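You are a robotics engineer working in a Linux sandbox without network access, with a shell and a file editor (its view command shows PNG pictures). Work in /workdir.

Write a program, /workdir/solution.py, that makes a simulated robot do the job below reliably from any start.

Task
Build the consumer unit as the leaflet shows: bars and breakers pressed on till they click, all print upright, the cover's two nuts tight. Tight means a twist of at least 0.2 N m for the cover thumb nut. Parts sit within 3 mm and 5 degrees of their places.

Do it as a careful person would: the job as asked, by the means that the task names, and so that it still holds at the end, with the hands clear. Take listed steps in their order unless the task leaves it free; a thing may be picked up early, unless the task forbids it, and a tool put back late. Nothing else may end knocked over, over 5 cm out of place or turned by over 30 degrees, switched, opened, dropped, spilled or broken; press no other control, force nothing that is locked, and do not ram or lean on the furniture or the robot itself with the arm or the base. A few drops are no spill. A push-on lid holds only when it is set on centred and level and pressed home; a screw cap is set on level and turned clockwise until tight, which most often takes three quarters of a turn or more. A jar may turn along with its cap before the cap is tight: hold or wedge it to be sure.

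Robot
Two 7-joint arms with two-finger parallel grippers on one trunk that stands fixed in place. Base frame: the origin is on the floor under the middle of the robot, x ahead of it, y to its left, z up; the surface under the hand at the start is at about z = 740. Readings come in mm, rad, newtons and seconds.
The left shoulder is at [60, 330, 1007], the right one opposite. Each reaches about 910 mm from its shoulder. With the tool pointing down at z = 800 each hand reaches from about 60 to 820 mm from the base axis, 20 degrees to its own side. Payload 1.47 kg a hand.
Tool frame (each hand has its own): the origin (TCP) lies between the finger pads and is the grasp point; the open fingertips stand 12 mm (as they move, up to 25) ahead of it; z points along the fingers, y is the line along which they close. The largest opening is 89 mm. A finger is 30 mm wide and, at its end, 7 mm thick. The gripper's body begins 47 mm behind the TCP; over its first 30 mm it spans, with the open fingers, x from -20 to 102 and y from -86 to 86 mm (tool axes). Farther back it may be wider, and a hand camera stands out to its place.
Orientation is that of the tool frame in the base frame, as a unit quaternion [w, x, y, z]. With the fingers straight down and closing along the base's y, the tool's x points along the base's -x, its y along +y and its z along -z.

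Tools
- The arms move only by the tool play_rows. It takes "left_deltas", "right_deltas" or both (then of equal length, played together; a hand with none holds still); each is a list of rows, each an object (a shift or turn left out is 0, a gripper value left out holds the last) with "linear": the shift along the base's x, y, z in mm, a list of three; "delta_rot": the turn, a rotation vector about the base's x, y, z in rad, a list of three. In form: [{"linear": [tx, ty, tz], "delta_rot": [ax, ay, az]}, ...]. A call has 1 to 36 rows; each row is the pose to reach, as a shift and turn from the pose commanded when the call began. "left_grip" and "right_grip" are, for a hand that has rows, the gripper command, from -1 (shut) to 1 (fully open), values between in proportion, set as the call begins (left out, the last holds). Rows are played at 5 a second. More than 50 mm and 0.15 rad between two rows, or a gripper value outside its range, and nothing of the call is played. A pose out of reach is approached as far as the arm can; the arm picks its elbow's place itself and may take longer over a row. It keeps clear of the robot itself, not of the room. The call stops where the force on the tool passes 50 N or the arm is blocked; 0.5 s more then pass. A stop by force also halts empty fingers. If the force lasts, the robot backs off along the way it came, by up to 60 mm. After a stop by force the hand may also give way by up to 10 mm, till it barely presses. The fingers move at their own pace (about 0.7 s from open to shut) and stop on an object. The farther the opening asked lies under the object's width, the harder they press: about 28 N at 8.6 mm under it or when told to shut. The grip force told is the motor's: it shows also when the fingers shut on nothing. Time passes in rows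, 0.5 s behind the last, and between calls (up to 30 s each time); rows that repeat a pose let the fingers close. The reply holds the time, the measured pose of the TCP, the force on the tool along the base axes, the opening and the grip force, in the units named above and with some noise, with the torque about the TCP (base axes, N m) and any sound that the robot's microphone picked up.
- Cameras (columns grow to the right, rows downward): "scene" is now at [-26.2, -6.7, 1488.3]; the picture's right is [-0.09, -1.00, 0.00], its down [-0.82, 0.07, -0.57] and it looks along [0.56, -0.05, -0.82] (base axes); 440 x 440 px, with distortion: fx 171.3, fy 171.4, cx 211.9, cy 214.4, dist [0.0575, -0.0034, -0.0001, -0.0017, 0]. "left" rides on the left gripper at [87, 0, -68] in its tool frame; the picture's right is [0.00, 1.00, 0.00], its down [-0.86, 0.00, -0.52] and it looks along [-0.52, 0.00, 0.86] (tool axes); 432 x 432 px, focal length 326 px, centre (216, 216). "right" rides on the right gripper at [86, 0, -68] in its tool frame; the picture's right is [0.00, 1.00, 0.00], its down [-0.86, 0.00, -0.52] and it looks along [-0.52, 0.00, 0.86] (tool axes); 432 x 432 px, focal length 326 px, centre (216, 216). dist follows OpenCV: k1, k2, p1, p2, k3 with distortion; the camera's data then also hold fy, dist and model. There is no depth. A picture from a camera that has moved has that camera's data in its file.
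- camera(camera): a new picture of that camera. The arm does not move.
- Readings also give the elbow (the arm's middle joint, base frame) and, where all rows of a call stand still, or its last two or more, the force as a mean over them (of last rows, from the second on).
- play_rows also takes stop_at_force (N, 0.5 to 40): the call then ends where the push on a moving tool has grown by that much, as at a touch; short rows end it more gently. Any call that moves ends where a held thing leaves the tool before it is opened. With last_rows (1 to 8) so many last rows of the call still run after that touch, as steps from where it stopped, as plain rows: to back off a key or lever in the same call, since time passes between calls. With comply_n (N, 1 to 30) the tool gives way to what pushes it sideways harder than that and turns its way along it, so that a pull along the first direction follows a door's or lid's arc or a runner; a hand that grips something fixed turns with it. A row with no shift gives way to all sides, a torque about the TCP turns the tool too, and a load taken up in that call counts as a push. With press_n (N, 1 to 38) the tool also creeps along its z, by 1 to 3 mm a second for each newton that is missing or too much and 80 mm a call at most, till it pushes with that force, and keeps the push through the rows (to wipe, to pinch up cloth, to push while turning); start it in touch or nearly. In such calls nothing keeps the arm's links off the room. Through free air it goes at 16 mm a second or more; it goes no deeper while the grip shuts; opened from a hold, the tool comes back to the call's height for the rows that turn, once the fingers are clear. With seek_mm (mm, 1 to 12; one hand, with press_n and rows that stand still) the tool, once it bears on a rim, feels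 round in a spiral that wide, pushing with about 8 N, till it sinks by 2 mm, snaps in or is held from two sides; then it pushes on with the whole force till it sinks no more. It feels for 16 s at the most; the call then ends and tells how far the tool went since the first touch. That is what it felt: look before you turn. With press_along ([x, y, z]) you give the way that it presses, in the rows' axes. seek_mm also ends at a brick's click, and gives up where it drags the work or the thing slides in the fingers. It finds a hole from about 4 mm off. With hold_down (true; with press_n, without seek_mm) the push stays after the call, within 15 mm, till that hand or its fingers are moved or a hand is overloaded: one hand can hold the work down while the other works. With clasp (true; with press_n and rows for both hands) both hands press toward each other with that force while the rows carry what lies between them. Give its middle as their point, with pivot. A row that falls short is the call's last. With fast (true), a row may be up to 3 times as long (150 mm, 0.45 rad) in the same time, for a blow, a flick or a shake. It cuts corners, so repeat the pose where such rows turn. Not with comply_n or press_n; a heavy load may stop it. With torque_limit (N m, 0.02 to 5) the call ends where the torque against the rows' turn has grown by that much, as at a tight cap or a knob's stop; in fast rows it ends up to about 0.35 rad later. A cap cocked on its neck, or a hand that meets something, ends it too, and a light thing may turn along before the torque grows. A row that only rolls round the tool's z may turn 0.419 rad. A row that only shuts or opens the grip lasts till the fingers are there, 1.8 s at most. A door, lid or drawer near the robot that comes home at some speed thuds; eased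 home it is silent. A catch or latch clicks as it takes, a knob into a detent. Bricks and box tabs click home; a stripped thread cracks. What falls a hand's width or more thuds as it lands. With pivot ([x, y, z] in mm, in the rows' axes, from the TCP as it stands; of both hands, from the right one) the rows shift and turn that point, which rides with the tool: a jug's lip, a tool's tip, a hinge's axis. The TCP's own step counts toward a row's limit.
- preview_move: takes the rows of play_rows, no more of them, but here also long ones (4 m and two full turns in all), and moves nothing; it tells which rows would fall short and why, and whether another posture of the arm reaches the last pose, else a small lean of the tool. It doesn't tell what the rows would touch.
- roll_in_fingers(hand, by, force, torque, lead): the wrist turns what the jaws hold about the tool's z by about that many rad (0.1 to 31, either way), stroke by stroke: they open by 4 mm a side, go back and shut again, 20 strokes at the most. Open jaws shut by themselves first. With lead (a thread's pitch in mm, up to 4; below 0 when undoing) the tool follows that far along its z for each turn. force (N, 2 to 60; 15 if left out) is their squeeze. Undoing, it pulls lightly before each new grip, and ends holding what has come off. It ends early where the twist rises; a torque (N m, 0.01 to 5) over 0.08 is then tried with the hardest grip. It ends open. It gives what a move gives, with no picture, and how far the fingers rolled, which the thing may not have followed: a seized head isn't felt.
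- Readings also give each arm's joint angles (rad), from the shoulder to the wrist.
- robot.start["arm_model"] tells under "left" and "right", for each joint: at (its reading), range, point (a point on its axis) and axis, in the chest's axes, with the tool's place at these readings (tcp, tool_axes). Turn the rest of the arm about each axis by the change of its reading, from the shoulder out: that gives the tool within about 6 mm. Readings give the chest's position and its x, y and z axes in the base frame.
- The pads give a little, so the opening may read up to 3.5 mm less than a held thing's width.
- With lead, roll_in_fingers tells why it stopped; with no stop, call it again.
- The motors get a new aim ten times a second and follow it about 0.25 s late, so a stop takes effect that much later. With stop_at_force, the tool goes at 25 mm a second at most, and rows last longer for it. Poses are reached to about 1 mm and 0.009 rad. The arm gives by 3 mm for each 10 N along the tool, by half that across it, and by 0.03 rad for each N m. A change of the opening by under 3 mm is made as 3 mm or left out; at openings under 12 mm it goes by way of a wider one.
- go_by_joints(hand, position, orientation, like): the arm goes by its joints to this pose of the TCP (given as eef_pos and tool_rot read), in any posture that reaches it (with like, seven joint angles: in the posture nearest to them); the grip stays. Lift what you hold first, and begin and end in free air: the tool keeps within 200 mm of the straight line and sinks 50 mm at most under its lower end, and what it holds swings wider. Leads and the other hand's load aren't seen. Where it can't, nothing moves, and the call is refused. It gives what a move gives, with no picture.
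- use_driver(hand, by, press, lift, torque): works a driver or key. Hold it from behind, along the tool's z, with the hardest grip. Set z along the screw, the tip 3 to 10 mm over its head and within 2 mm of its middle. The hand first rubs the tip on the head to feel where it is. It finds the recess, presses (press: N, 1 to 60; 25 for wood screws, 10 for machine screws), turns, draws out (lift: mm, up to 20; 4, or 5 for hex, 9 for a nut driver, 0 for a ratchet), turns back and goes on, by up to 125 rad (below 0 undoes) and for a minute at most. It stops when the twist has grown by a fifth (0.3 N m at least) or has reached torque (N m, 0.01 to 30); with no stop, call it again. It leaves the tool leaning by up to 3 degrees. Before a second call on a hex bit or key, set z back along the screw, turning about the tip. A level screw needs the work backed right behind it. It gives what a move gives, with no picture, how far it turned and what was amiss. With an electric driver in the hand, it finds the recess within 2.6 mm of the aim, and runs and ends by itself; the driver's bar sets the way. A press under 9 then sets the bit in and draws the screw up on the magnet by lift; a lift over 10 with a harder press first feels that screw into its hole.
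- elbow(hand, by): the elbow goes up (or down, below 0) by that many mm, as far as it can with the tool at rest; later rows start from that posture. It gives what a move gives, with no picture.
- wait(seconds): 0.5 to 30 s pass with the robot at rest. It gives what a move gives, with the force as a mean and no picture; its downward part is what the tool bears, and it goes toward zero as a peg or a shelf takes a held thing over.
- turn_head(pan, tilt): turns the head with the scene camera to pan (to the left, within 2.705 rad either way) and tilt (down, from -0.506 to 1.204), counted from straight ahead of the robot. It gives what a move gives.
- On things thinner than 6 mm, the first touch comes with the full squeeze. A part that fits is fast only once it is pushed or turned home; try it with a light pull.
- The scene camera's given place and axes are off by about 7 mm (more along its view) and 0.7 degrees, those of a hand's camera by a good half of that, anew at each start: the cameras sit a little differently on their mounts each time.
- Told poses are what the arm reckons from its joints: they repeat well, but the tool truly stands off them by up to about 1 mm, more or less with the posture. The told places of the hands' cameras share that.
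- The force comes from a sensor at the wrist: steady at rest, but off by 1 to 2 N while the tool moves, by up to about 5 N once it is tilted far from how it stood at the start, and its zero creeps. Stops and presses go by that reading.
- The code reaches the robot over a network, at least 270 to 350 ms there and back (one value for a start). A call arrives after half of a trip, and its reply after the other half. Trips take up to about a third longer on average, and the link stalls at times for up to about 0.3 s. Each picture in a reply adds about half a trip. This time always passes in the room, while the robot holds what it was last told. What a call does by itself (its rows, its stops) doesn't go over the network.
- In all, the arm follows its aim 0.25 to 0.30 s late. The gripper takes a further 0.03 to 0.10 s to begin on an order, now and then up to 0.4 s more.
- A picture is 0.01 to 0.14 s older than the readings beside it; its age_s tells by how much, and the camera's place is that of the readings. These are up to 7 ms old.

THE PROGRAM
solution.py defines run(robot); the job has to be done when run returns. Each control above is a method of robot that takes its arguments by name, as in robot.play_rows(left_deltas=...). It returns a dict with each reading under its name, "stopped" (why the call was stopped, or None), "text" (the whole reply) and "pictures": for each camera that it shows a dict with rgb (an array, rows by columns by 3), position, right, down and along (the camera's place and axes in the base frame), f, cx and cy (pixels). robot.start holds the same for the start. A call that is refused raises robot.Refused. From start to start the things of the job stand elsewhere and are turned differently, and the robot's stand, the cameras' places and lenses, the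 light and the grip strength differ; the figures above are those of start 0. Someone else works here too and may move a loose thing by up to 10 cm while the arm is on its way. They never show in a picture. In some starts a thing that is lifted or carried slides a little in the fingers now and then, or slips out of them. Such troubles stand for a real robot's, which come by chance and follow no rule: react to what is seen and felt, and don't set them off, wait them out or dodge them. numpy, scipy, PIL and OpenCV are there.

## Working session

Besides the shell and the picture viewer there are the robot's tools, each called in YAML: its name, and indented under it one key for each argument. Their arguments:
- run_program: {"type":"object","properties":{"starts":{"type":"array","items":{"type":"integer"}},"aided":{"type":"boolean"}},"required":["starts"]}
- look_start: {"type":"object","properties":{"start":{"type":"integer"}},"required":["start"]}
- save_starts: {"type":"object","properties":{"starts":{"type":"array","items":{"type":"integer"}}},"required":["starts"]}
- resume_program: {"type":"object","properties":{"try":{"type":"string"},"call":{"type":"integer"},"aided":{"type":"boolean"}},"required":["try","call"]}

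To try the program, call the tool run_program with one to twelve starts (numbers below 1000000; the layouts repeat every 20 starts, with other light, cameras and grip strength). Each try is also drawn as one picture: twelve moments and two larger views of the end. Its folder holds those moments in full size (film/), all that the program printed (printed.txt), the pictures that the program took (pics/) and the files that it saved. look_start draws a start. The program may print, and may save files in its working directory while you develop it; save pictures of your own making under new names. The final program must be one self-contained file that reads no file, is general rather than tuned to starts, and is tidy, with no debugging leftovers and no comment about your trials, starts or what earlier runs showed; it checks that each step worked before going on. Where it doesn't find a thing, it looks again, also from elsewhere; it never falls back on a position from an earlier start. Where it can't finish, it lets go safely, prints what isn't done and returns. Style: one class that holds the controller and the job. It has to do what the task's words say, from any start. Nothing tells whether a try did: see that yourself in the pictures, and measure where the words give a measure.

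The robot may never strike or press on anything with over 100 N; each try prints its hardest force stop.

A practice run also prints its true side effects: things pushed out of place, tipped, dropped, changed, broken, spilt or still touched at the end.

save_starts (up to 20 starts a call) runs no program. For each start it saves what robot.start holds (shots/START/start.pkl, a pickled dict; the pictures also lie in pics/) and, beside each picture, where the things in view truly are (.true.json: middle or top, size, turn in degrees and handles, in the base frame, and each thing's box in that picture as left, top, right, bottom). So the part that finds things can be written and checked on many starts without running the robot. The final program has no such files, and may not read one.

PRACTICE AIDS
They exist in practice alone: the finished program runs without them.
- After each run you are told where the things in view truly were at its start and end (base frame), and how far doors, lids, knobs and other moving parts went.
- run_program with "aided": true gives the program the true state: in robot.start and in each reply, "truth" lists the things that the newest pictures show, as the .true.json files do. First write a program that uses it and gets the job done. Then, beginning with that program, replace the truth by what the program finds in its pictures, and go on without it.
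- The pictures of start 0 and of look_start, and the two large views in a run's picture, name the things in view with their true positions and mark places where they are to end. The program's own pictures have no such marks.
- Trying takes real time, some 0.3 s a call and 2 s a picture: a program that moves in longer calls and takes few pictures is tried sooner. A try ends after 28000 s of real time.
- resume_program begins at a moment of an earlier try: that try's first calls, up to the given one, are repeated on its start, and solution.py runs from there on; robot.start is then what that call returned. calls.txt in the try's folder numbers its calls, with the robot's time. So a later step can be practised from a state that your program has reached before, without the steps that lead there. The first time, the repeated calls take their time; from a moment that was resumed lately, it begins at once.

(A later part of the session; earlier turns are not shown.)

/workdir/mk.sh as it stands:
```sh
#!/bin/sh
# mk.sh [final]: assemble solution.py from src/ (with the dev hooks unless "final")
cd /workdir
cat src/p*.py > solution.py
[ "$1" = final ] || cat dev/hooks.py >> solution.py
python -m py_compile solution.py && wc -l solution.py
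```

```bash
cd /workdir && cat src/p4* src/p5*
```

```text
    # ------------------------------------------------------------ seeing

    def shoot(self, hand):
        """A picture with the told camera pose and the parts of the robot that may block its view."""
        picture = self.robot.camera(camera=hand)["pictures"][hand]
        axes = squared(np.stack([picture[key] for key in ("right", "down", "along")], 1))
        rgb, f, other = np.asarray(picture["rgb"], np.uint8), picture["f"], OTHER[hand]
        blockers = [self.tool(hand) @ gripper_boxes(self.width(hand))[:8],
                    self.tool(other) @ gripper_boxes(self.width(other)), self.forward(other, self.joints(other))[1]]
        return SimpleNamespace(
            hand=hand, rgb=rgb.astype("f4"), told=frame(axes, picture["position"]), blockers=np.concatenate(blockers),
            lens=np.array([[f, 0, picture["cx"] - 0.5], [0, f, picture["cy"] - 0.5], [0, 0, 1]]),
            level=max(np.percentile(rgb.max(-1), 90), 1.0))

    def camera(self, shot):
        return shot.told @ self.mount[shot.hand]

    def project(self, shot, points):
        """The pixels of points, and their depths."""
        camera = self.camera(shot)
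        rays = (points - camera[:3, 3]) @ camera[:3, :3] @ shot.lens.T
        return rays[..., :2] / np.maximum(rays[..., 2:], 1), rays[..., 2]

    def in_sight(self, shot, points, solids):
        """Which points lie in the picture with neither the solids nor the robot before them."""
        pixels, depth = self.project(shot, points)
        seen = (depth > 20) & (pixels > 4).all(1) & (pixels < shot.rgb.shape[0] - 5).all(1)
        eye = self.camera(shot)[:3, 3]
        seen[seen] = ~hidden(points[seen], eye, solids)
        seen[seen] = ~hidden(points[seen], eye, shot.blockers, skin=-1.8)
        return seen

    @staticmethod
    def sample(shot, pixels):
        pixels = np.asarray(pixels, np.float32)
        flat = pixels.reshape(len(pixels), -1, 2)
        colours = cv2.remap(shot.rgb, flat, None, cv2.INTER_LINEAR, borderMode=cv2.BORDER_REPLICATE)
        return colours.reshape(pixels.shape[:-1] + (3,))

    def balanced(self, shot, colours):
        """Colours without the camera's cast, on a scale where the picture's bright parts are 1."""
        return colours * (self.gains[shot.hand] / shot.level).astype("f4")

    @staticmethod
    def likeness(colours, material):
        """How well balanced colours match a material, from 0 to 1."""
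        value = np.maximum(colours.max(-1), 1e-3)
        off = colours / value[..., None] - np.float32(TINTS[material])
        if material == "black":
            return np.clip((0.62 - value) / 0.15, 0, 1) * np.exp(-dot(off, off) * (value / 0.16) ** 2 / 2)
        spread = 0.13 if material in ("white", "wood") else 0.2
        return np.clip((value - 0.12) / 0.15, 0, 1) * np.exp(-dot(off, off) / (2 * spread ** 2))

    def find_edges(self, shot, points, ways, reach):
        """For points on model edges, the picture's nearest strong edge within a reach in pixels.

        Gives the edges' normals in the picture, the offsets along them and the contrasts.
        """
        pixels = self.project(shot, points)[0]
        along = unit(self.project(shot, points + 0.1 * ways)[0] - pixels)
        normals = along[:, ::-1] * (1, -1)
        steps = np.arange(-reach - 1, reach + 1.01, 0.5)
        across = pixels[:, None] + normals[:, None] * steps[:, None]
        profile = sum(self.sample(shot, across + k * along[:, None]) for k in (-1.2, 0, 1.2)) / 3
        slope = length(profile[:, 2:] - profile[:, :-2])
        before, at, after = slope[:, :-2], slope[:, 1:-1], slope[:, 2:]
        steps = steps[2:-2]
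        merit = np.sqrt(at) * (at >= before) * (at >= after) * np.exp(-0.5 * (steps / reach) ** 2)
        best = np.arange(len(points)), merit.argmax(1)
        bend = np.minimum(before[best] - 2 * at[best] + after[best], -1e-6)
        offsets = steps[best[1]] + 0.25 * np.clip((before[best] - after[best]) / bend, -1, 1)
        contrast = (merit[best] > 0) * at[best] / (profile.mean((1, 2)) + 0.25 * shot.level)
        return normals, offsets, contrast

    def edge_equations(self, shot, points, ways, reach):
        """Robustly weighted edge offsets, and their change per mm that each point moves."""
        normals, offsets, contrast = self.find_edges(shot, points, ways, reach)
        pixels = self.project(shot, points)[0]
        rates = np.stack([dot(self.project(shot, points + 0.01 * axis)[0] - pixels, normals) / 0.01
                          for axis in (X, Y, Z)], 1)
        weights = np.clip((contrast - 0.03) / 0.09, 0, 1)
        return rates, offsets, weights

    @staticmethod
    def solve(rows, offsets, weights, reach, prior, drift):
        """One robust least-squares step, drawn back by the prior against the drift so far."""
        step = np.zeros(rows.shape[1])
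        for scale in (reach, reach / 2.5, reach / 5):
            trust = weights / (1 + ((offsets - rows @ step) / scale) ** 2) ** 2
            normal = (rows.T * trust) @ rows + np.diag(prior)
            step = np.linalg.solve(normal, (rows.T * trust) @ offsets - prior * drift)
        return step

    @staticmethod
    def motion_rows(rates, points, axes, pivot):
        """The offsets' change with a shift along, and a turn about, axes through a pivot."""
        return np.hstack([rates @ axes, np.cross(points - pivot, rates) @ axes])

    @staticmethod
    def nudged(pose, step, axes, pivot):
        angle = axes @ step[3:]
        return shift(axes @ step[:3]) @ spin(unit(angle), length(angle), pivot) @ pose

    def fit(self, shape, pose, shots, others, slack=ON_TABLE, axes=np.eye(3), reaches=(5, 3, 2), about=None):
        """Moves a shape till its edges lie on those in the pictures.

        `slack` tells how far it may be off along and about the axes; `others` may hide it.
        """
        drift, seen = np.zeros(6), None
        for reach in reaches:
            points, ways = place(pose, shape.edges), rotate(pose[:3, :3], shape.edge_ways)
            if seen is None or reach == reaches[-1]:
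                solids = np.concatenate([pose @ shape.boxes, others])
                seen = [self.in_sight(shot, points, solids) for shot in shots]
            found = [(points[s],) + self.edge_equations(shot, points[s], ways[s], reach)
                     for shot, s in zip(shots, seen) if s.any()]
            if not found:
                break
            points, rates, offsets, weights = map(np.concatenate, zip(*found))
            pivot = place(pose, shape.centre if about is None else about)
            step = self.solve(self.motion_rows(rates, points, axes, pivot), offsets, weights,
                              reach, np.asarray(slack) ** -2.0, drift)
            pose, drift = self.nudged(pose, step, axes, pivot), drift + step
        return pose

    def judge(self, shape, pose, shots, others, paints):
        """How well the pictures bear out a shape at a pose.

        Gives the share of it in view, the share of its edges found and, for each paint,
        how well its colours match.
        """
        solids = np.concatenate([pose @ shape.boxes, others])
        points, ways = place(pose, shape.edges), rotate(pose[:3, :3], shape.edge_ways)
        faces, normals = place(pose, shape.faces), rotate(pose[:3, :3], shape.normals)
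        hits, colours, materials, share = [], [], [], 0.0
        for shot in shots:
            eye = self.camera(shot)[:3, 3]
            seen = self.in_sight(shot, points, solids)
            if seen.sum() < 8:
                continue
            share = max(share, seen.sum() / (~hidden(points, eye, pose @ shape.boxes)).sum())
            _, offsets, contrast = self.find_edges(shot, points[seen], ways[seen], 2)
            hits.append(np.clip((contrast - 0.03) / 0.05, 0, 1) * np.exp(-0.5 * (offsets / 0.9) ** 2))
            seen = dot(unit(eye - faces), normals) > 0.35
            seen[seen] = self.in_sight(shot, faces[seen], solids)
            if seen.any():
                colours.append(self.balanced(shot, self.sample(shot, self.project(shot, faces[seen])[0])))
                materials.append(shape.materials[seen])
        if not colours:
            return 0.0, 0.0, dict.fromkeys(paints, 0.0)
        colours, materials = np.concatenate(colours), np.concatenate(materials)
        match = {}
        for paint in paints:
            fits = [self.likeness(colours[materials == m], paint if m == "paint" else m).mean()
                    for m in np.unique(materials)]
            match[paint] = np.exp(np.log(np.maximum(fits, 0.01)).mean())
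            if paint and "paint" not in materials:
                match[paint] *= 0.5
        return share, np.concatenate(hits).mean(), match

    def overhead(self, shots, height, area, cell):
        """The pictures laid onto a level plane: their colours, and their edges by doubled angle."""
        plane = np.array([[cell, 0, area[0, 0]], [0, cell, area[0, 1]], [0, 0, height], [0, 0, 1]])
        size = tuple(int(n) + 1 for n in (area[1] - area[0]) / cell)
        colours, edges = np.zeros(size[::-1] + (3,), "f4"), np.zeros(size[::-1] + (2,), "f4")
        total = np.full(size[::-1] + (1,), 1e-6, "f4")
        for shot in shots:
            camera = self.camera(shot)
            warp = dict(M=shot.lens @ inverse(camera)[:3] @ plane, dsize=size,
                        flags=cv2.INTER_LINEAR | cv2.WARP_INVERSE_MAP)
            blur = 0.35 * cell * shot.lens[0, 0] / abs(camera[2, 3] - height)
            view = cv2.warpPerspective(self.balanced(shot, cv2.GaussianBlur(shot.rgb, None, blur)), **warp)
            weight = cv2.warpPerspective(self.view_weights(shot), **warp)
            weight = cv2.erode(weight, None)[..., None]
            logs = cv2.log(view + 0.2)
            gx, gy = cv2.Sobel(logs, -1, 1, 0, scale=1 / 8), cv2.Sobel(logs, -1, 0, 1, scale=1 / 8)
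            add = np.ones((1, 3), "f4")
            xx, xy, yy = (cv2.transform(product, add) for product in (gx * gx, gx * gy, gy * gy))
            edges += weight * np.dstack([xx - yy, 2 * xy]) / (xx + yy + 0.006)[..., None]
            colours += weight * view
            total += weight
        return colours / total, cv2.GaussianBlur(edges / total, None, 0.7)

    def view_weights(self, shot):
        """Favours the pixels that look straight down, and leaves out the fingers."""
        camera, size = self.camera(shot), shot.rgb.shape[0]
        columns, rows = np.meshgrid(*[np.linspace(0, size - 1, 24)] * 2)
        rays = unit(np.dstack([columns, rows, np.ones_like(rows)]) @ inverse(shot.lens).T @ camera[:3, :3].T)
        weights = cv2.resize(np.clip(-rays[..., 2], 0, 1).astype("f4") ** 8, (size, size))
        corners = np.array(list(itertools.product((-1, 1), repeat=3)))
        for finger in shot.blockers[:8]:
            pixels = np.clip(self.project(shot, place(finger, corners))[0], -2000, 2000)
            cv2.fillConvexPoly(weights, cv2.convexHull(pixels.astype(np.int32)), 0)
        return weights

    def lying(self, shape, rest, position=(0, 0), yaw=0.0, ground=0.0):
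        """The pose of a shape that rests on the table with its centre over a position."""
        pose = frame(turn(Z, yaw) @ rest)
        pose[:2, 3] = position - place(pose, shape.centre)[:2]
        pose[2, 3] = self.table + ground - lowest(pose @ shape.boxes)
        return pose

    def template(self, shape, rest):
        """The level edges and the faces that a resting shape shows from above, about its centre."""
        def some(mask, count):
            own = np.flatnonzero(mask)
            return own[np.linspace(0, len(own) - 1, min(len(own), count)).astype(int)]

        pose = self.lying(shape, rest)
        solids, sky = pose @ shape.boxes, np.array([0, 0, 1e5])
        points, ways = place(pose, shape.edges), rotate(rest, shape.edge_ways)
        level = (abs(ways[:, 2]) < 0.1) & (points[:, 2] < self.table + 100)
        if shape.box_edges:
            level &= ~hidden(points + 0.1 * Z, sky, solids, skin=-0.01)
        level = some(level, min(90, int(20 + 0.7 * shape.radius)))
        faces = place(pose, shape.faces)
        top = (rotate(rest, shape.normals)[:, 2] > 0.3) & (faces[:, 2] < self.table + 100)
        top &= ~hidden(faces, sky, solids)
        spots = [[(faces[i], m) for i in some(top & (shape.materials == m), 14)]
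                 for m in np.unique(shape.materials[top])]
        return points[level], np.arctan2(ways[level, 1], ways[level, 0]), sum(spots, [])

    def propose(self, shape, rest, paints, views, area, count, ground):
        """The likeliest poses of a resting shape, by sliding its template over overhead views."""
        cell = 3.0 if shape.radius < 100 else 6.0
        points, angles, spots = self.template(shape, rest)
        reach = int(max(length(points[:, :2]).max(), *(length(p[:2]) for p, _ in spots)) / cell) + 2
        responses = {}

        def response(height, key):
            level = round((height - self.table + ground) / 6) * 6
            if (level, key) not in responses:
                colours, edges = views(self.table + level, cell)
                if isinstance(key, str):
                    match = np.max([self.likeness(colours, m) for m in (paints if key == "paint" else [key])], 0)
                else:
                    match = -edges @ np.float32([np.cos(key * np.pi / 6), np.sin(key * np.pi / 6)])
                responses[level, key] = np.pad((100 * match).astype(np.int16), reach)
            return responses[level, key]

        def mean(entries, rotation):
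            total = 0
            for point, key in entries:
                layer = response(point[2], key)
                i, j = np.round(rotation[:2] @ point / cell).astype(int) + reach
                total = total + layer[j:j + len(layer) - 2 * reach, i:i + layer.shape[1] - 2 * reach]
            return np.maximum(total, 0) * np.float32(0.01 / len(entries))

        best, best_yaw = -1, 0
        for yaw in np.arange(shape.yaws[0], shape.yaws[1] + 1e-6, np.pi / (reach + 8)):
            bins = (np.round((angles + yaw) * 12 / np.pi).astype(int) % 12).tolist()
            score = mean(list(zip(points, bins)), turn(Z, yaw)) * mean(spots, turn(Z, yaw))
            best_yaw = np.where(score > best, np.float32(yaw), best_yaw)
            best = np.maximum(best, score)
        rows, columns = np.nonzero((best == cv2.dilate(best, np.ones((9, 9), np.uint8))) & (best > 0.04))
        order = np.argsort(-best[rows, columns])[:count]
        return [self.lying(shape, rest, area[0] + cell * np.array([i, j]), best_yaw[j, i], ground)
                for j, i in zip(rows[order], columns[order])]


    # ------------------------------------------------------------ finding things

    @staticmethod
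    def view(eye, target, heading):
        """The tool pose at which the camera looks at a target with the picture's top toward a heading."""
        along = unit(target - eye)
        right = unit(np.cross(along, heading))
        return frame(np.stack(np.broadcast_arrays(right, np.cross(along, right), along), -1), eye) @ inverse(CAMERA)

    def survey(self, offset=(0, 0), lean=0.0):
        """Pictures of the whole table from above."""
        shots = []
        for hand, inner, outer in (("left", 100, 400), ("right", -200, -500)):
            for x, y in ((400, inner), (700, inner), (700, outer), (400, outer)):
                eye = np.array([x + offset[0], y + offset[1], self.table + 420])
                with contextlib.suppress(RuntimeError, self.robot.Refused):
                    self.go_to(hand, self.view(eye, eye + (lean, 0, -1), X))
                    shots.append(self.shoot(hand))
        return shots

    def look_at(self, hand, target, distance, count, leans=(0.25, 0.55)):
        """Pictures of a place from viewpoints that differ as much as the arm allows."""
        compass = turn(Z, np.arange(8) * np.pi / 4)
        eyes = target + distance * (compass[:, None] @ turn(Y, leans) @ Z).reshape(-1, 1, 3)
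        tools = self.view(eyes, target, compass @ X).reshape(-1, 4, 4)
        cost, postures = self.reach(hand, tools)
        cost[clearance(tools[:, None] @ self.hand_boxes(hand), self.obstacles(), 30) < 25] = np.inf
        shots = []
        while len(shots) < count and np.isfinite(cost).any():
            best = (cost + 0.05 * ((postures - self.joints(hand)) ** 2).sum(1)).argmin()
            with contextlib.suppress(RuntimeError, self.robot.Refused):
                self.travel(hand, postures[best], tools[best])
                shots.append(self.shoot(hand))
                cost += 2 * (tools[:, :3, :3] * tools[best, :3, :3]).sum((1, 2)) + 8 * tools[:, :3, 2] @ tools[best, :3, 2]
            cost[best] = np.inf
        return shots

    def calibrate(self, shots):
        """Finds the cameras' offsets, their colour casts and the table's height from views of the base."""
        shape, drift = self.shapes["base"], np.zeros(18)
        prior = np.array((30, 30, 1, 1e-5, 1e-5, 0.5) + 2 * (3, 3, 5, 0.01, 0.01, 0.01)) ** -2.0
        for reach in (10, 10, 8, 6, 5, 4, 3, 2, 2):
            pose, solids, found = self.poses["base"], self.solids(), []
            points, ways = place(pose, shape.edges), rotate(pose[:3, :3], shape.edge_ways)
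            for shot in shots:
                seen, camera = self.in_sight(shot, points, solids), self.camera(shot)
                if seen.sum() > 30:
                    rates, offsets, weights = self.edge_equations(shot, points[seen], ways[seen], reach)
                    rows = np.zeros((len(rates), 3, 6))
                    rows[:, 0] = self.motion_rows(rates, points[seen], np.eye(3), pose[:3, 3])
                    rows[:, 1 + HANDS.index(shot.hand)] = -self.motion_rows(
                        rates, points[seen], camera[:3, :3], camera[:3, 3])
                    found.append((rows.reshape(-1, 18), offsets, weights))
            step = self.solve(*map(np.concatenate, zip(*found)), reach, prior, drift)
            drift += step
            self.poses["base"] = self.nudged(pose, step[:6], np.eye(3), pose[:3, 3])
            for hand, own in zip(HANDS, step[6:].reshape(2, 6)):
                self.mount[hand] = self.mount[hand] @ self.nudged(np.eye(4), own, np.eye(3), np.zeros(3))
        pose = self.poses["base"]
        self.table = pose[2, 3]
        white = place(pose, shape.faces[shape.materials == "white"])
        for hand in HANDS:
            colours = [self.sample(shot, self.project(shot, white[seen])[0]) for shot in shots
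                       if shot.hand == hand and (seen := self.in_sight(shot, white, solids)).any()]
            if colours:
                colours = np.concatenate(colours) + 1
                self.gains[hand] = np.median(colours.mean(1, keepdims=True) / colours, 0)

    def sightings(self, key, names, shots, views, area):
        """(score, name, pose) for the places where things of one shape seem to rest."""
        shape, paints, found = self.shapes[key], {KINDS[name].paint for name in names}, []
        others = self.solids()
        for rest in shape.rests:
            for pose in self.propose(shape, rest, paints, views, area, 3 + 2 * len(names), 0.0):
                if clearance(pose @ shape.boxes, others) < -6:
                    continue
                pose = self.fit(shape, pose, shots, others, reaches=(8, 5, 3, 2) if shape.radius > 100 else (4, 3, 2))
                share, edges, match = self.judge(shape, pose, shots, others, paints)
                found += [(min(1, 2 * share) * edges * match[KINDS[name].paint], name, pose) for name in names]
        return found

    def detect(self, names, shots, area):
        """Finds things in pictures, the large ones first, and notes their poses."""
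        views = functools.cache(lambda height, cell: self.overhead(shots, height, np.array(area, float), cell))
        for name in names:
            self.poses.pop(name, None)
        for keys in (["base"], ["leaflet"], ["cover"], ["busbar", "terminal", "double", "single", "nut"]):
            found = []
            for key in keys:
                wanted = [name for name in names if KINDS[name].shape == key]
                if wanted:
                    found += self.sightings(key, wanted, shots, views, np.array(area, float))
            for score, name, pose in sorted(found, key=lambda sighting: -sighting[0]):
                if (score > 0.1 and name not in self.poses
                        and clearance(pose @ self.shape(name).boxes, self.solids()) > -4):
                    self.poses[name] = pose
                    self.spots.append(place(pose, self.shape(name).centre)[:2])

    def explore(self):
        """Finds the base and the leaflet, calibrates the cameras and finds the parts."""
        for hand in HANDS:
            self.open_to(hand, FULL_OPENING)
        shots = self.survey()
        self.detect(["base", "leaflet"], shots, WORKSPACE)
        centre = place(self.poses["base"], 20 * Z)
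        close = [shot for hand in HANDS[::-1] for shot in self.look_at(hand, centre, 270, 4)]
        self.calibrate(shots + close)
        self.detect([name for name in KINDS if name != "base"], shots, WORKSPACE)

    def search(self):
        """Looks for the lost things where they were, and then all over the table."""
        for name, point in list(self.lost.items()):
            target = np.array([point[0], point[1], self.table])
            free = [hand for hand in HANDS if hand not in self.held]
            hand = min(free, key=lambda h: length(self.arms[h].points[0] - target))
            if name not in self.poses:
                self.open_to(hand, FULL_OPENING)
                shots = self.look_at(hand, target, 340, 3, leans=(0.1, 0.35))
                self.detect([name], shots, (target[:2] - 220, target[:2] + 220))
        for offset, lean in (((0, 0), 0.0), ((-20, 60), 0.3)):
            missing = [name for name in self.lost if name not in self.poses]
            if missing:
                self.detect(missing, self.survey(offset, lean), WORKSPACE)
        self.lost.clear()

    def others(self, name):
        """The boxes of all things but one, at rest or in a hand."""
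        return np.concatenate([self.solids(name)] + [self.tool(hand) @ held.pose @ self.shape(held.name).boxes
                                                     for hand, held in self.held.items() if held.name != name])

    def measure(self, name, guesses, shot, slack, axes=np.eye(3), about=None):
        """Fits a thing to a close picture from one guess after another, till a fit is good.

        Gives the best pose, its score and the share of the thing that is in view.
        """
        shape, paint, others, best = self.shape(name), KINDS[name].paint, self.others(name), (None, -1, 0)
        for guess in guesses:
            pose = self.fit(shape, guess, [shot], others, slack, axes, (8, 5, 3, 2, 2), about)
            share, edges, match = self.judge(shape, pose, [shot], others, [paint])
            if edges * match[paint] > best[1]:
                best = pose, edges * match[paint], share
            if best[1] > GOOD_FIT:
                break
        return best

    def recheck(self, shot, wanted):
        """Refits a thing and its neighbours to a close picture; what is gone counts as lost."""
        centre = self.poses[wanted][:3, 3]
        for name, old in list(self.poses.items()):
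            radius = self.shape(name).radius
            if name != "leaflet" and length(old[:3, 3] - centre) < radius + 90:
                pose, score, share = self.measure(name, [old], shot, ON_TABLE)
                if name != wanted and share < (0.6 if radius < 100 else 0.3):
                    continue
                if score > POOR_FIT:
                    self.poses[name] = pose
                else:
                    self.lost[name] = self.poses.pop(name)[:3, 3]
        if self.lost:
            raise RuntimeError(", ".join(self.lost) + " no longer in place")

    def measure_held(self, hand, shot, slack=IN_HAND):
        """The pose of the part in a hand as a picture shows it; the part may have slid."""
        held, tool = self.held[hand], self.tool(hand)
        slides = [frame(turn(Y, angle), (x, 0, z)) for angle in (0, 0.15, -0.15) for x in (0, 5, -5) for z in (0, 5)]
        pose, score, _ = self.measure(held.name, tool @ slides @ held.pose, shot, slack, tool[:3, :3],
                                      held.grasp.contacts[0])
        if score < POOR_FIT:
            raise RuntimeError("it cannot be made out in the fingers")
        return pose
```

```bash
cd /workdir && cat src/p6* src/p7*
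```

```text
    # ------------------------------------------------------------ choosing grasps

    def grasps(self, name):
        shape = self.shape(name)
        shape.grasps = shape.grasps or make_grasps(shape)
        return shape.grasps

    def held_grasp(self, hand):
        """The grasp in which a hand really has its part."""
        held = self.held[hand]
        return SimpleNamespace(**{**vars(held.grasp), "tools": inverse(held.pose)[None]})

    def seats(self, name):
        """The poses, in the base's frame, in which a part fits its place."""
        twins = self.shape(name).twins
        return frame(turn(Z, np.arange(twins) * 2 * np.pi / twins), KINDS[name].seat)

    @staticmethod
    def over_seat(name, tools):
        return shift(max(CARRY_HEIGHT - KINDS[name].seat[2], 45) * Z) @ tools

    @staticmethod
    def stood_off(tools):
        return tools @ shift(-STAND_OFF * Z)

    @staticmethod
    def finger_room(tools, widths, gap, obstacles, cap=5.0):
        """How far the gripper stays from obstacles, both gripping and opened by a gap a side."""
        room = np.zeros(len(tools))
        for width in np.unique(widths):
            boxes = np.concatenate([gripper_boxes(width)[:2], gripper_boxes(min(width + 2 * gap, FULL_OPENING))])
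            room[widths == width] = clearance(tools[widths == width, None] @ boxes, obstacles, cap)
        return room

    def hold_costs(self, name, grasps, pose, seating=False):
        """What speaks against each grasp on a thing at a pose: a leaning tool and want of room."""
        tools = pose @ grasps.tools
        lean = 1 + tools[:, 2, 2]
        cost = np.where(lean < 0.55, grasps.costs + (14 if seating else 3) * lean, np.inf)
        if seating:
            off_centre = dot(grasps.contacts, np.cross(grasps.tools[:, :3, 1], Z))
            cost += (off_centre / 8) ** 2
        usable = np.isfinite(cost)
        room = self.finger_room(tools[usable], grasps.widths[usable], 2.5, self.obstacles(name))
        needed = 0.8 if len(tools) > 1 else -0.5
        cost[usable] += np.where(room > needed, ((5 - room) / 4) ** 2, np.inf)
        return cost

    def with_reach(self, hand, grasps, pose, cost, hover):
        """Keeps the best grasp of each group and adds what it costs a hand to get there."""
        order = np.argsort(cost)[:np.isfinite(cost).sum()]
        leaders = order[np.unique(grasps.groups[order], return_index=True)[1]]
        tools, total = pose @ grasps.tools[leaders], np.full(len(cost), np.inf)
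        total[leaders] = cost[leaders] + self.reach(hand, tools, hover(tools))[0]
        return total

    def seat_costs(self, hand, name, grasps, before=0.0):
        """For each of a part's seats and each grasp, what it costs a hand to put the part there."""
        costs = []
        for seat in self.poses["base"] @ self.seats(name):
            cost = before + self.hold_costs(name, grasps, seat, seating=True)
            costs.append(self.with_reach(hand, grasps, seat, cost, functools.partial(self.over_seat, name)))
        return np.array(costs)

    def plan_meeting(self, name, grips):
        """The cost of, and a pose for, a thing in the air that both hands hold at given tool poses."""
        left, right = (place(grips[hand], -200 * Z) for hand in HANDS)
        middle = (grips["left"][:3, 3] + grips["right"][:3, 3]) / 2
        across = unit(left - right)
        ahead = unit(np.cross(across, left + right - 2 * middle) + 1e-6)
        own = frame(squared(np.stack([ahead, across, np.cross(ahead, across)], 1)), middle)
        attitudes = [turn(Z, yaw) @ turn(X, roll) @ turn(Y, pitch)
                     for yaw, roll, pitch in itertools.product((-0.5, 0, 0.5), (-0.35, 0, 0.35), (0, -0.5))]
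        spots = np.array(list(itertools.product((380, 480), (-100, 30, 160), [self.table + 170])))
        poses = (frame(np.array(attitudes)[:, None], spots) @ inverse(own)).reshape(-1, 4, 4)
        beside_base = abs(place(inverse(self.poses["base"]), place(poses, middle))[:, :2]) - (118, 100)
        cost = 0.02 * np.clip(70 - beside_base.max(1), 0, 100)
        obstacles, arms = self.obstacles(name), {}
        for hand in HANDS:
            tools = poses @ grips[hand]
            cost[clearance(tools[:, None] @ gripper_boxes(FULL_OPENING), obstacles, 25) < 25] = np.inf
            extra, postures = self.reach(hand, tools, self.stood_off(tools))
            cost, arms[hand] = cost + 0.5 * extra, self.forward(hand, postures)[1]
        for best in np.argsort(cost)[:10]:
            if np.isfinite(cost[best]) and clearance(arms["left"][best], arms["right"][best]) > 15:
                return cost[best], poses[best]
        return np.inf, None

    def plan_hand_over(self, giver, name, grasps, costs):
        """The best way to pass a part on for seating: cost, the giver's grasp, the taker's, the part's pose."""
        taker, finals, pairs = OTHER[giver], self.grasps(name), []
        firsts = np.argsort(costs)[:min(np.isfinite(costs).sum(), 60)]
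        seating = self.seat_costs(taker, name, finals).min(0) if len(firsts) else np.zeros(0)
        for final in np.argsort(seating)[:min(np.isfinite(seating).sum(), 10)]:
            boxes = gripper_boxes(min(finals.widths[final] + 12, FULL_OPENING))
            boxes = np.concatenate([finals.tools[final] @ shift(-back * Z) @ boxes for back in (0, 35)])
            room = np.minimum(*(self.finger_room(grasps.tools[firsts] @ shift(-back * Z), grasps.widths[firsts],
                                                 5, boxes, 15) for back in (0, 35)))
            total = costs[firsts] + seating[final] + np.where(room > 3, ((15 - room) / 10) ** 2, np.inf)
            pairs += [(total[k], firsts[k], final) for k in np.argsort(total)[:2] if np.isfinite(total[k])]
        best = np.inf, None, None, None
        for cost, first, final in sorted(pairs)[:8]:
            if cost + HAND_OVER_COST + 0.3 < best[0]:
                extra, pose = self.plan_meeting(name, {giver: grasps.tools[first], taker: finals.tools[final]})
                if cost + HAND_OVER_COST + extra < best[0]:
                    best = cost + HAND_OVER_COST + extra, first, subset(finals, final), pose
        return best

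    def plan_pick(self, name):
        """The hand and the grasp with which to take a part off the table.

        It goes to its place in that grasp, or after a hand-over, or else to a handier spot.
        """
        grasps, pose, plans = self.grasps(name), self.poses[name], []
        picking = self.hold_costs(name, grasps, pose)
        for hand in HANDS:
            alone = self.with_reach(hand, grasps, pose, picking, self.stood_off)
            if np.isfinite(alone.min()):
                plans.append((alone.min() + 50, hand, alone.argmin()))
                for cost in self.seat_costs(hand, name, grasps, picking):
                    cost = self.with_reach(hand, grasps, pose, cost, self.stood_off)
                    plans.append((cost.min(), hand, cost.argmin()))
                if name in BARS + MODULES and min(plans)[0] > alone.min() + HAND_OVER_COST + 1:
                    cost, first = self.plan_hand_over(hand, name, grasps, alone)[:2]
                    plans.append((cost, hand, first or 0))
        if not plans:
            raise RuntimeError("no hand can get a hold of it")
        _, hand, index = min(plans)
        return hand, subset(grasps, index)

    def plan_put_down(self, hand):
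        """A pose on bare table for what a hand holds, as handy for both hands as can be."""
        held, spots = self.held[hand], np.array(self.spots)
        shape, grasp = self.shape(held.name), self.held_grasp(hand)
        spots = np.unique(np.round((spots[:, None] + spots).reshape(-1, 2) / 60), axis=0) * 30
        rests = np.array([self.lying(shape, rest, yaw=yaw) for rest in shape.rests for yaw in np.arange(8) * np.pi / 4])
        rests = rests[(rests @ grasp.tools)[:, 2, 2] < -0.45]
        poses = (shift(np.pad(spots, ((0, 0), (0, 1))))[:, None] @ rests).reshape(-1, 4, 4)
        tools, centres = poses @ grasp.tools, place(poses, shape.centre)
        room = clearance(poses[:, None] @ shape.boxes, self.solids(), 40)
        farthest = np.max([length(centres - self.arms[h].points[0]) for h in HANDS], 0)
        cost = np.where(room > 8, (40 - room) / 10 + abs(farthest - 620) / 50 + 3 * (poses[:, 2, 2] < 0.5)
                        + 3 * tools[:, 2, 2] + np.maximum(380 - centres[:, 0], 0) / 30, np.inf)
        best = np.argsort(cost)[:min(np.isfinite(cost).sum(), 400)]
        best = best[self.finger_room(tools[best], grasp.widths.repeat(len(best)), 4, self.obstacles()) > -0.5]
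        cost = cost[best] + self.reach(hand, tools[best], shift(CARRY_HEIGHT * Z) @ tools[best])[0]
        if not np.isfinite(cost).any():
            raise RuntimeError("there is no place to put it down")
        return poses[best[cost.argmin()]]

    # ------------------------------------------------------------ handling the parts

    def close_on(self, hand, tool, width):
        """Glides from the stand-off to a tool pose, feeling its way, and grips."""
        back = dot(tool[:3, 3] - self.tool(hand)[:3, 3], tool[:3, 2])
        self.glide(hand, tool @ shift(-0.9 * back * Z))
        self.glide(hand, tool, stop_at_force=7, step=5)
        if apart(self.tool(hand), tool)[0] > 2.5:
            self.nudge(hand, -back * tool[:3, 2])
            raise RuntimeError("the fingers met something")
        self.settle(hand, tool, within=1.0)
        opening = self.width(hand)
        self.open_to(hand, 0)
        if abs(self.width(hand) - width + 1) > 3:
            self.open_to(hand, opening)
            self.nudge(hand, -back * tool[:3, 2])
            raise RuntimeError("the fingers did not close on it")

    def let_go(self, hand, gap=2.5):
        """Opens the fingers a little; gives the part's name and pose."""
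        held = self.held.pop(hand)
        pose = self.tool(hand) @ held.pose
        self.open_to(hand, held.grasp.widths[0] + 2 * gap)
        return held.name, pose

    def pick(self, name):
        hand, grasp = self.plan_pick(name)
        planned, gaps = self.poses[name] @ grasp.tools, (8, 5, 2.5)
        rooms = np.array([self.finger_room(planned, grasp.widths, gap, self.solids(name), 3)[0] for gap in gaps])
        self.open_to(hand, grasp.widths[0] + 2 * gaps[np.argmax(rooms >= rooms[-1] - 0.1)])
        self.go_to(hand, self.stood_off(planned[0]), planned[0])
        self.recheck(self.shoot(hand), name)
        tool = self.poses[name] @ grasp.tools[0]
        distance, angle = apart(tool, planned[0])
        if distance > 12 or angle > 0.2 or not np.isfinite(self.hold_costs(name, grasp, self.poses[name])[0]):
            raise RuntimeError("it has to be taken in another way")
        self.close_on(hand, tool, grasp.widths[0])
        del self.poses[name]
        self.held[hand] = SimpleNamespace(name=name, pose=inverse(grasp.tools[0]), grasp=grasp)
        self.nudge(hand, CARRY_HEIGHT * Z, step=15)
        self.held[hand].pose = inverse(self.tool(hand)) @ self.measure_held(hand, self.shoot(hand))

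    def hand_over(self, giver, grasp, pose):
        taker, held = OTHER[giver], self.held[giver]
        self.open_to(taker, grasp.widths[0] + 12)
        self.go_to(giver, pose @ inverse(held.pose))
        tool = self.tool(giver) @ held.pose @ grasp.tools[0]
        self.go_to(taker, self.stood_off(tool), tool, make_way=False)
        seen = self.measure_held(giver, self.shoot(taker), IN_THE_AIR)
        tool, boxes = seen @ grasp.tools, self.tool(giver) @ gripper_boxes(self.width(giver))
        if self.finger_room(tool, grasp.widths, 6, boxes)[0] < 0:
            held.pose = inverse(self.tool(giver)) @ seen
            raise RuntimeError("it has slid into the way")
        self.close_on(taker, tool[0], grasp.widths[0])
        self.held[taker] = SimpleNamespace(name=held.name, pose=inverse(grasp.tools[0]), grasp=grasp)
        self.let_go(giver, gap=5)
        self.nudge(giver, -STAND_OFF * self.tool(giver)[:3, 2])
        self.held[taker].pose = inverse(self.tool(taker)) @ self.measure_held(taker, self.shoot(taker))

    def put_down(self, hand):
        tool = self.plan_put_down(hand) @ inverse(self.held[hand].pose)
        self.go_to(hand, shift(CARRY_HEIGHT * Z) @ tool, tool)
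        self.glide(hand, shift(-2 * Z) @ tool, stop_at_force=3, step=5)
        name, self.poses[name] = self.let_go(hand, gap=4)
        self.poses[name][2, 3] += self.table - lowest(self.poses[name] @ self.shape(name).boxes)
        self.nudge(hand, CARRY_HEIGHT * Z)

    def pass_on(self, hand):
        """Takes a held part to its place, or to the other hand, or back to the table."""
        name, grasp = self.held[hand].name, self.held_grasp(hand)
        costs, meeting = self.seat_costs(hand, name, grasp)[:, 0], [np.inf]
        if name in BARS + MODULES and costs.min() > HAND_OVER_COST + 3:
            meeting = self.plan_hand_over(hand, name, grasp, np.zeros(1))
        if meeting[0] + 1 < costs.min():
            self.hand_over(hand, *meeting[2:])
        elif np.isfinite(costs.min()):
            self.seat(hand, self.seats(name)[costs.argmin()])
        else:
            self.put_down(hand)

    # ------------------------------------------------------------ building

    def seat(self, hand, seat):
        """Lowers the held part to its place, steered by pictures of it and the base, and leaves it there."""
        held = self.held[hand]
        name, entry = held.name, self.shape(held.name).entry * Z
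        aside = -3 * X * (name in MODULES)

        def goal(offset=0 * Z):
            return self.poses["base"] @ shift(offset) @ seat @ inverse(held.pose)

        def look():
            shot = self.shoot(hand)
            held.pose = inverse(self.tool(hand)) @ self.measure_held(hand, shot)
            self.recheck(shot, "base")
            if not np.isfinite(self.hold_costs(name, self.held_grasp(hand), self.poses["base"] @ seat, True)[0]):
                raise RuntimeError("it has slid too far in the fingers")

        self.go_to(hand, self.over_seat(name, goal(aside)), goal())
        look()
        self.settle(hand, self.over_seat(name, goal(aside)), held.pose[:3, 3], within=1.2)
        if self.glide(hand, goal(aside + entry), stop_at_force=7, step=5):
            raise RuntimeError("it met something on its way down")
        look()
        self.settle(hand, goal(entry), held.pose[:3, 3])
        self.clicked, unloaded = False, self.force(hand)
        self.glide(hand, goal(-2 * Z), stop_at_force=5, step=3)
        if name in BARS + MODULES:
            self.press(hand, goal(), unloaded)
            if not self.clicked:
                raise RuntimeError("it does not click")
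        elif self.tool(hand)[2, 3] - goal()[2, 3] > 2.5:
            raise RuntimeError("it does not go down to its place")
        self.ease_off(hand, unloaded)
        self.let_go(hand)
        self.placed = name, seat
        self.glide(hand, self.over_seat(name, self.tool(hand)), step=15)
        self.confirm(hand, name, seat)

    def press(self, hand, goal, unloaded):
        """Pushes straight down, a little harder each time, till there is a click."""
        for _ in range(16):
            load = self.force(hand) - unloaded
            if self.clicked or load[2] > 43:
                break
            drift = (goal[:3, 3] - self.tool(hand)[:3, 3]) * (1, 1, 0)
            self.nudge(hand, 0.5 * drift + 0.08 * load * (1, 1, 0) - min(3.0, (46 - load[2]) / 3) * Z, hold=2)

    def ease_off(self, hand, unloaded):
        """Gives way till the tool barely pushes."""
        for _ in range(5):
            load = self.force(hand) - unloaded
            if length(load) < 5:
                break
            self.nudge(hand, load * (0.12, 0.12, 0.3), step=4, hold=2)

    def confirm(self, hand, name, seat):
        shot = self.shoot(hand)
        self.poses[name] = self.poses["base"] @ seat
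        self.recheck(shot, "base")
        self.poses.pop(name)
        pose, score, _ = self.measure(name, [self.poses["base"] @ seat], shot, IN_SEAT)
        self.offset = inverse(self.poses["base"] @ seat) @ pose
        if name in NUTS:
            self.tighten(name)
        self.add(name)

    def add(self, name):
        self.done.append(name)
        self.shapes["base"] = base_shape([
            (KINDS[part].paint if material == "paint" else material, shift(KINDS[part].seat) @ b)
            for part in self.done if part not in NUTS for material, b in self.shape(part).parts])

    def tighten(self, name):
        """Turns a nut down its stud in short strokes, with the fingers set off to clear the modules."""
        half, outward = 0.68, np.sign(KINDS[name].seat[0]) * X
        stud = KINDS[name].seat * (1, 1, 0) + (RIM + 9.5 + finger_tip(NUT_WIDTH)) * Z
        holds = frame(turn(Z, [0, np.pi]) @ turn(X, np.pi), stud + 10 * outward)
        strokes = spin(Z, [half, 0, -half], stud) @ holds[:, None]
        tools = self.poses["base"] @ strokes
        plans = []
        for hand, flip in itertools.product(HANDS, range(2)):
            cost, postures = self.reach(hand, tools[flip], shift(50 * Z) @ tools[flip])
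            if clearance(tools[flip][:, None] @ gripper_boxes(NUT_WIDTH + 6), self.obstacles("base")).min() > 3:
                plans.append((cost.sum() + 5 * np.ptp(postures[:, 6]), hand, flip))
        _, hand, flip = min(plans)
        self.open_to(hand, NUT_WIDTH + 6)
        self.go_to(hand, shift(50 * Z) @ tools[flip, 1], tools[flip, 1])
        self.recheck(self.shoot(hand), "base")
        first, middle, last = self.poses["base"] @ strokes[flip]
        axis = place(inverse(holds[flip]), stud)
        self.settle(hand, shift(50 * Z) @ middle, within=0.8)
        if self.glide(hand, middle, stop_at_force=7, step=5):
            raise RuntimeError("the fingers met something")
        for _ in range(50):
            self.twist(hand, first, axis, NUT_WIDTH + 5, fast=True, roll=0.35)
            stopped = self.twist(hand, shift(-Z) @ last, axis, 0, torque_limit=TIGHT, roll=0.14)
            if stopped:
                break
        self.open_to(hand, NUT_WIDTH + 5)
        self.twist(hand, middle, axis, NUT_WIDTH + 5)
        self.nudge(hand, 60 * Z)
        self.shoot(hand)

    def twist(self, hand, goal, point, opening, **options):
        """Sets the fingers, then turns the tool to a goal about a point that rides with it."""
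        now = self.tool(hand)
        return self.nudge(hand, place(goal, point) - place(now, point), turn_vector(goal[:3, :3] @ now[:3, :3].T),
                          delay=3, pivot=(now[:3, :3] @ point).tolist(), **self.grip(hand, opening), **options)

    def back_off(self):
        """Lifts the hands clear of the things on the table."""
        for hand in HANDS:
            rise = self.table + CARRY_HEIGHT - lowest(self.tool(hand) @ self.hand_boxes(hand))
            if rise > 10:
                self.nudge(hand, rise * Z, step=15)

    def install(self, name):
        """Works on a part till it is in place; gives the last trouble if that fails."""
        troubles = []
        for _ in range(30):
            if name in self.done or len(troubles) > 8:
                break
            try:
                if troubles:
                    self.back_off()
                holder = next((hand for hand, held in self.held.items() if held.name == name), None)
                if self.lost:
                    self.search()
                elif holder:
                    self.pass_on(holder)
                elif name in self.poses:
                    self.pick(name)
                else:
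                    raise RuntimeError("it was not found")
            except (RuntimeError, self.robot.Refused) as trouble:
                troubles.append(str(trouble))
        return troubles

    def build(self):
        if "base" not in self.poses:
            self.explore()
        for name in BARS + MODULES + ("cover",) + NUTS:
            troubles = self.install(name)
            if name not in self.done:
                print(f"Not done: {name} ({troubles[-1:]}) and what follows it.")
                break
        for hand in HANDS:
            self.park(hand)


def run(robot):
    Builder(robot).build()
```

```bash
cd /workdir && cat dev/hooks.py dev/hooks2.py dev/off.py dev/det.py dev/t5.py dev/mont.py
```

```text
# ================= development hooks (not part of the final program) =================
import os as _os, pickle as _pickle, time as _time, traceback as _tb, sys as _sys
_LOG = None
def log(*a):
    global _LOG
    if _LOG is None: _LOG = open('log.txt', 'w', buffering=1)
    _LOG.write(' '.join(np.array2string(x, precision=2, suppress_small=True, max_line_width=250) if isinstance(x, np.ndarray) else ('%.3f' % x if isinstance(x, float) else str(x)) for x in a) + '\n')
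def pose6(p): return np.r_[p[:3, 3], np.degrees(turn_vector(p[:3, :3]))]
class _Proxy:
    def __init__(s, robot):
        s._r = robot; s.start = robot.start; s.Refused = robot.Refused; s.n = 0; s.truth = None; s.t = 0
    def __getattr__(s, name):
        f = getattr(s._r, name)
        def g(**kw):
            s.n += 1
            try: r = f(**kw)
            except s.Refused as e:
                log('  #%d' % s.n, name, 'REFUSED', str(e)[:200]); raise
            if 'truth' in r: s.truth = r['truth']
            if name != 'camera':
                h = kw.get('hand') or ('left' if 'left_deltas' in kw else 'right')
                d = ''
                if name == 'play_rows':
                    rows = kw[h + '_deltas']; d = '%dx %s %s' % (len(rows), np.round(rows[-1]['linear'], 1), np.round(rows[-1]['delta_rot'], 3))
                    d += ' ' + ' '.join('%s=%s' % (k, np.round(v, 2)) for k, v in kw.items() if not k.endswith('_deltas'))
                ex = [l for l in r['text'].split('\n') if l and not l.startswith(('left_', 'right_', 'chest', 'head', 'time_s', 'left joints', 'right joints', 'truth'))]
                s.t = r['time_s']
                log('  #%d t%.0f' % (s.n, r['time_s']), h[0], name[:4], d, '->', r[h + '_eef_pos'], 'F', r.get(h + '_mean force') or r[h + '_force'], 'T', r[h + '_wrist_torque'], 'w', r[h + '_width'], r[h + '_joint angles'] if name != 'play_rows' else '', ' | '.join(ex)[:300])
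            return r
        return g
def _wrap(name, after=None, before=None):
    f = getattr(Builder, name, None)
    if f is None: return
    def g(self, *a, **k):
        if before: before(self, *a, **k)
        t = _time.process_time()
        try: r = f(self, *a, **k)
        except Exception as e:
            log('!!', name, type(e).__name__, str(e)[:200]); raise
        if after: after(self, r, _time.process_time() - t, *a, **k)
        return r
    setattr(Builder, name, g)
def snapshot(self):
    return {k: v for k, v in self.__dict__.items() if k not in ('robot', 'shapes')}
def _shot(self, shot, t, hand):
    _os.makedirs('rec', exist_ok=True)
    shot.n = self.robot.n
    d = dict(vars(shot)); d['rgb'] = d['rgb'].astype(np.uint8)
    st = snapshot(self); st['state'] = {k: v for k, v in st['state'].items() if k != 'pictures'}
    _pickle.dump((d, st, self.robot.truth), open('rec/%04d.pkl' % shot.n, 'wb'))
    log('  #%d shot' % shot.n, hand)
_wrap('shoot', _shot)
_wrap('calibrate', lambda s, r, t, *a: log('calibrated cpu', t, 'table', s.table, 'base', pose6(s.poses['base']), 'L', pose6(s.mount['left']), s.gains['left'], 'R', pose6(s.mount['right']), s.gains['right']))
_wrap('detect', lambda s, r, t, names, shots, *a, **k: log('detect cpu', t, [x.n for x in shots], 'missing', [n for n in names if n not in s.poses], {n: np.round(pose6(s.poses[n])[:3]).tolist() for n in names if n in s.poses}))
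exec(open('/workdir/dev/hooks2.py').read())
def run(robot):
    p = _Proxy(robot); t = _time.time()
    try:
        dev_run(p)
    except Exception:
        log(_tb.format_exc()); print(_tb.format_exc()[-600:])
    log('END sim %.0f real %.0f cpu %.0f calls %d' % (p.t, _time.time() - t, _time.process_time(), p.n))
def _measured(s, r, t, name, guesses, shot, slack, *a, **k):
    g = guesses[0]; d = inverse(g) @ r[0]
    log('    measure', name, 'score', float(r[1]), 'share', float(r[2]), 'moved', pose6(d), 'cpu', t)
_wrap('measure', _measured)
def _begin(kind):
    def f(s, *a, **k):
        _os.makedirs('snap', exist_ok=True)
        st = snapshot(s); st['state'] = None
        _pickle.dump(st, open('snap/%04d.pkl' % s.robot.n, 'wb'))
        log('==', kind, '@%d' % s.robot.n, *[x for x in a if isinstance(x, str)], [h.name for h in s.held.values()])
    return f
for _n in ('pick', 'pass_on', 'search', 'tighten'): _wrap(_n, before=_begin(_n))
for _n in ('seat', 'hand_over', 'put_down', 'press', 'ease_off', 'confirm'): _wrap(_n, before=lambda s, *a, _n=_n, **k: log(' --', _n, *[x for x in a if isinstance(x, str)], *([a[1][:3, 3]] if _n == 'press' else [])))
def _planned(s, r, t, name):
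    g = r[1]; T = s.poses[name] @ g.tools[0]
    log('    plan', r[0], 'w', float(g.widths[0]), 'lean', float(np.degrees(np.arccos(np.clip(-T[2, 2], -1, 1)))), 'tip', place(g.tools[0], finger_tip(g.widths[0]) * Z), 'cpu', t)
_wrap('plan_pick', _planned)
_wrap('add', lambda s, r, t, name: log('DONE', name, 't', float(s.robot.t)))
def dev_run(p):
    b = Builder(p)
    b.build()
"""offline access to the program's code and to recorded runs"""
import os; os.environ['OMP_NUM_THREADS']=os.environ['OPENBLAS_NUM_THREADS']='1'
import sys,pickle,glob,time
sys.path.insert(0,'/workdir/dev')
from mont import mont
exec(compile(''.join(open(f).read() for f in sorted(glob.glob('/workdir/src/p*.py'))),'/workdir/solution.py','exec'))
np.set_printoptions(precision=2,suppress=True,linewidth=200)
def pose6(p): return np.r_[p[:3, 3], np.degrees(turn_vector(p[:3, :3]))]
_B=None
def builder(s=0):
    global _B
    r=SimpleNamespace(start=pickle.load(open(f'/workdir/shots/{s}/start.pkl','rb')),Refused=KeyError)
    b=Builder(r)
    if _B: b.shapes=_B.shapes
    _B=b
    return b
def rec(run,n):
    d,st,truth=pickle.load(open(f'{run}/rec/{n:04d}.pkl','rb')); d['rgb']=d['rgb'].astype('f4'); return SimpleNamespace(**d),st,truth
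def recs(run): return [int(os.path.basename(f)[:-4]) for f in sorted(glob.glob(run+'/rec/*.pkl'))]
def rundir(s): return sorted(glob.glob(f'/workdir/runs/*_start{s}'))[-1]
def overlay(b,shot,items,s=2):
    im=cv2.resize(shot.rgb.astype(np.uint8)[:,:,::-1].copy(),None,fx=s,fy=s,interpolation=cv2.INTER_CUBIC)
    if not items: return im
    sol=np.concatenate([p@sh.boxes for sh,p in items])
    for sh,p in items:
        P=place(p,sh.edges); P=P[b.in_sight(shot,P,sol)]
        for u in b.project(shot,P)[0]: cv2.circle(im,tuple(int(v) for v in ((u+.5)*s-.5)*16),12,(255,0,255),-1,cv2.LINE_AA,4)
    return im
def items(b):
    it=[(b.shape(n),p) for n,p in b.poses.items()]
    return it+[(b.shape(v.name),b.tool(h)@v.pose) for h,v in b.held.items()]
from off import *
import collections
TN={'busbar':'insulated busbar','earth bar':'earth terminal bar','neutral bar':'neutral terminal bar','cover':'consumer unit cover','base':'consumer unit base','leaflet':'leaflet','first nut':'cover thumb nut','second nut':'cover thumb nut','earth leakage module':'earth leakage module'}
def tname(n): return TN.get(n,n+' module')
b=builder()
def load(s):
    run=rundir(s); ns=recs(run); R=[rec(run,k) for k in ns[:16]]
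    b.__dict__.update(R[-1][1]); b.shapes['base']=base_shape(); shots=[r[0] for r in R]
    T={(t['name'],tuple(t['centre'])):t for r in R for t in r[2]}
    b.calibrate(shots); return shots,list(T.values())
def err(name,pose,T):
    sh=b.shape(name); bx=pose@sh.boxes; lo=(bx[:,:3,3]-extent(bx)).min(0)
    bx=sh.boxes; c=place(pose,((bx[:,:3,3]-extent(bx)).min(0)+(bx[:,:3,3]+extent(bx)).max(0))/2)
    return min([length(c-t['centre']) for t in T if t['name']==tname(name)] or [0])
if __name__=='__main__':
  S=Builder.sightings; allf=[]
  def w(self,*a):
    r=S(self,*a); allf.extend(r); return r
  Builder.sightings=w
  COL=collections.defaultdict(list)
  for s in map(int,sys.argv[1:]):
    shots,T=load(s); allf.clear(); t=time.time()
    b.detect([n for n in KINDS if n!='base'],shots[:8],WORKSPACE); o='%d t%.0f '%(s,time.time()-t)
    for n in KINDS:
        if n in('base','second nut'): continue
        f=[(sc,err(n,p,T)) for sc,m,p in allf if m==n and clearance(p@b.shape(n).boxes,b.solids(*[k for k in KINDS if k==n or k not in('base','cover','leaflet')]))>-2.5]
        good=sorted([sc for sc,e in f if e<(12 if n=='leaflet' else 4)])[::-1]+[0,0]; bad=max([sc for sc,e in f if e>=(12 if n=='leaflet' else 4)]+[0])
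        e=err(n,b.poses[n],T) if n in b.poses else -1
        o+=' %s%s %2.0f/%-2.0f'%('' if 0<=e<(12 if n=='leaflet' else 4) else '***',n[:2]+n.split()[-1][:1],100*good[1 if 'nut' in n else 0],100*bad)
        if 0<=e<4:
            sh=b.shape(n); p=b.poses[n]; F=place(p,sh.faces); N=rotate(p[:3,:3],sh.normals)
            for shot in shots:
                seen=dot(unit(b.camera(shot)[:3,3]-F),N)>.35; seen[seen]=b.in_sight(shot,F[seen],b.solids())
                if seen.any():
                    c=b.balanced(shot,b.sample(shot,b.project(shot,F[seen])[0]))
                    for m,cc,nn in zip(sh.materials[seen],c,N[seen]): COL[KINDS[n].shape,KINDS[n].paint if m=='paint' else m,bool(nn[2]>.5)].append(cc)
    print(o)
  if os.environ.get('COL'):
    for k in sorted(COL):
        c=np.array(COL[k]); v=c.max(1); t=c/v[:,None]; print(k,len(c),np.median(t,0),'sd',t.std(0),'val',np.percentile(v,[10,50,90]))
from off import *
b=builder()
for n in ('busbar','earth bar','main switch','hob breaker','cover','first nut'):
    t=time.time(); g=b.grasps(n); print(n,len(g.costs),len(np.unique(g.groups)),'%.1f'%(time.time()-t),end='; ')
print()
ph=Builder.plan_hand_over; last={}
def w(self,giver,*a):
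    r=ph(self,giver,*a); last[giver]=r; return r
Builder.plan_hand_over=w
for s in map(int,sys.argv[1:]):
    run=rundir(s); n=recs(run)[-1]
    if os.path.exists(run+'/state.pkl'): b.__dict__.update(pickle.load(open(run+'/state.pkl','rb')))
    else:
        b.__dict__.update(rec(run,n)[1]); shots=[rec(run,k)[0] for k in recs(run)]; b.calibrate(shots); b.detect([n for n in KINDS if n!='base'],shots[:8],WORKSPACE)
    print("start",s); b.done=[]; b.shapes["base"]=base_shape()
    for name in BARS+MODULES+('cover',)+NUTS:
        t=time.time(); last.clear()
        try: h,g=b.plan_pick(name)
        except RuntimeError as e: print(name,e); continue
        T=b.poses[name]@g.tools[0]; d=b.seat_costs(h,name,g).min()
        o='  %-12s %s w%.0f lean%3.0f tip%s direct %.1f'%(name[:12],h[0],g.widths[0],np.degrees(np.arccos(np.clip(-T[2,2],-1,1))),place(g.tools[0],finger_tip(g.widths[0])*Z).round(0),d)
        if h in last and last[h][3] is not None:
            c,f,g2,p=last[h]; o+=' | HO %.1f w%.0f lean%.0f tip%s at %s'%(c,g2.widths[0],np.degrees(np.arccos(-g2.tools[0,2,2].clip(-1,1))),place(g2.tools[0],finger_tip(g2.widths[0])*Z).round(0),p[:3,3].round(0))
        print(o,'t%.1f'%(time.time()-t))
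        del b.poses[name]; b.add(name)
import sys,cv2,numpy as np,os
def mont(files,out,cols=3,s=1.4,crop=None,labels=None):
    ims=[]
    for i,f in enumerate(files):
        im=cv2.imread(f) if isinstance(f,str) else f
        if crop: im=im[crop[1]:crop[3],crop[0]:crop[2]]
        im=cv2.resize(im,None,fx=s,fy=s,interpolation=cv2.INTER_CUBIC if s>=1 else cv2.INTER_AREA)
        lab=labels[i] if labels else (os.path.basename(f)[:-4] if isinstance(f,str) else str(i))
        cv2.putText(im,lab,(4,18),0,0.6,(0,0,255),2)
        ims.append(im)
    H=max(i.shape[0] for i in ims); W=max(i.shape[1] for i in ims)
    ims=[cv2.copyMakeBorder(i,0,H-i.shape[0],0,W-i.shape[1],cv2.BORDER_CONSTANT) for i in ims]
    while len(ims)%cols: ims.append(ims[0]*0)
    cv2.imwrite(out,np.vstack([np.hstack(ims[i:i+cols]) for i in range(0,len(ims),cols)]))
if __name__=='__main__':
    mont(sys.argv[4:],sys.argv[1],int(sys.argv[2]),float(sys.argv[3]))
```

```bash
cd /workdir && ./mk.sh
```

```text
1598 solution.py
```

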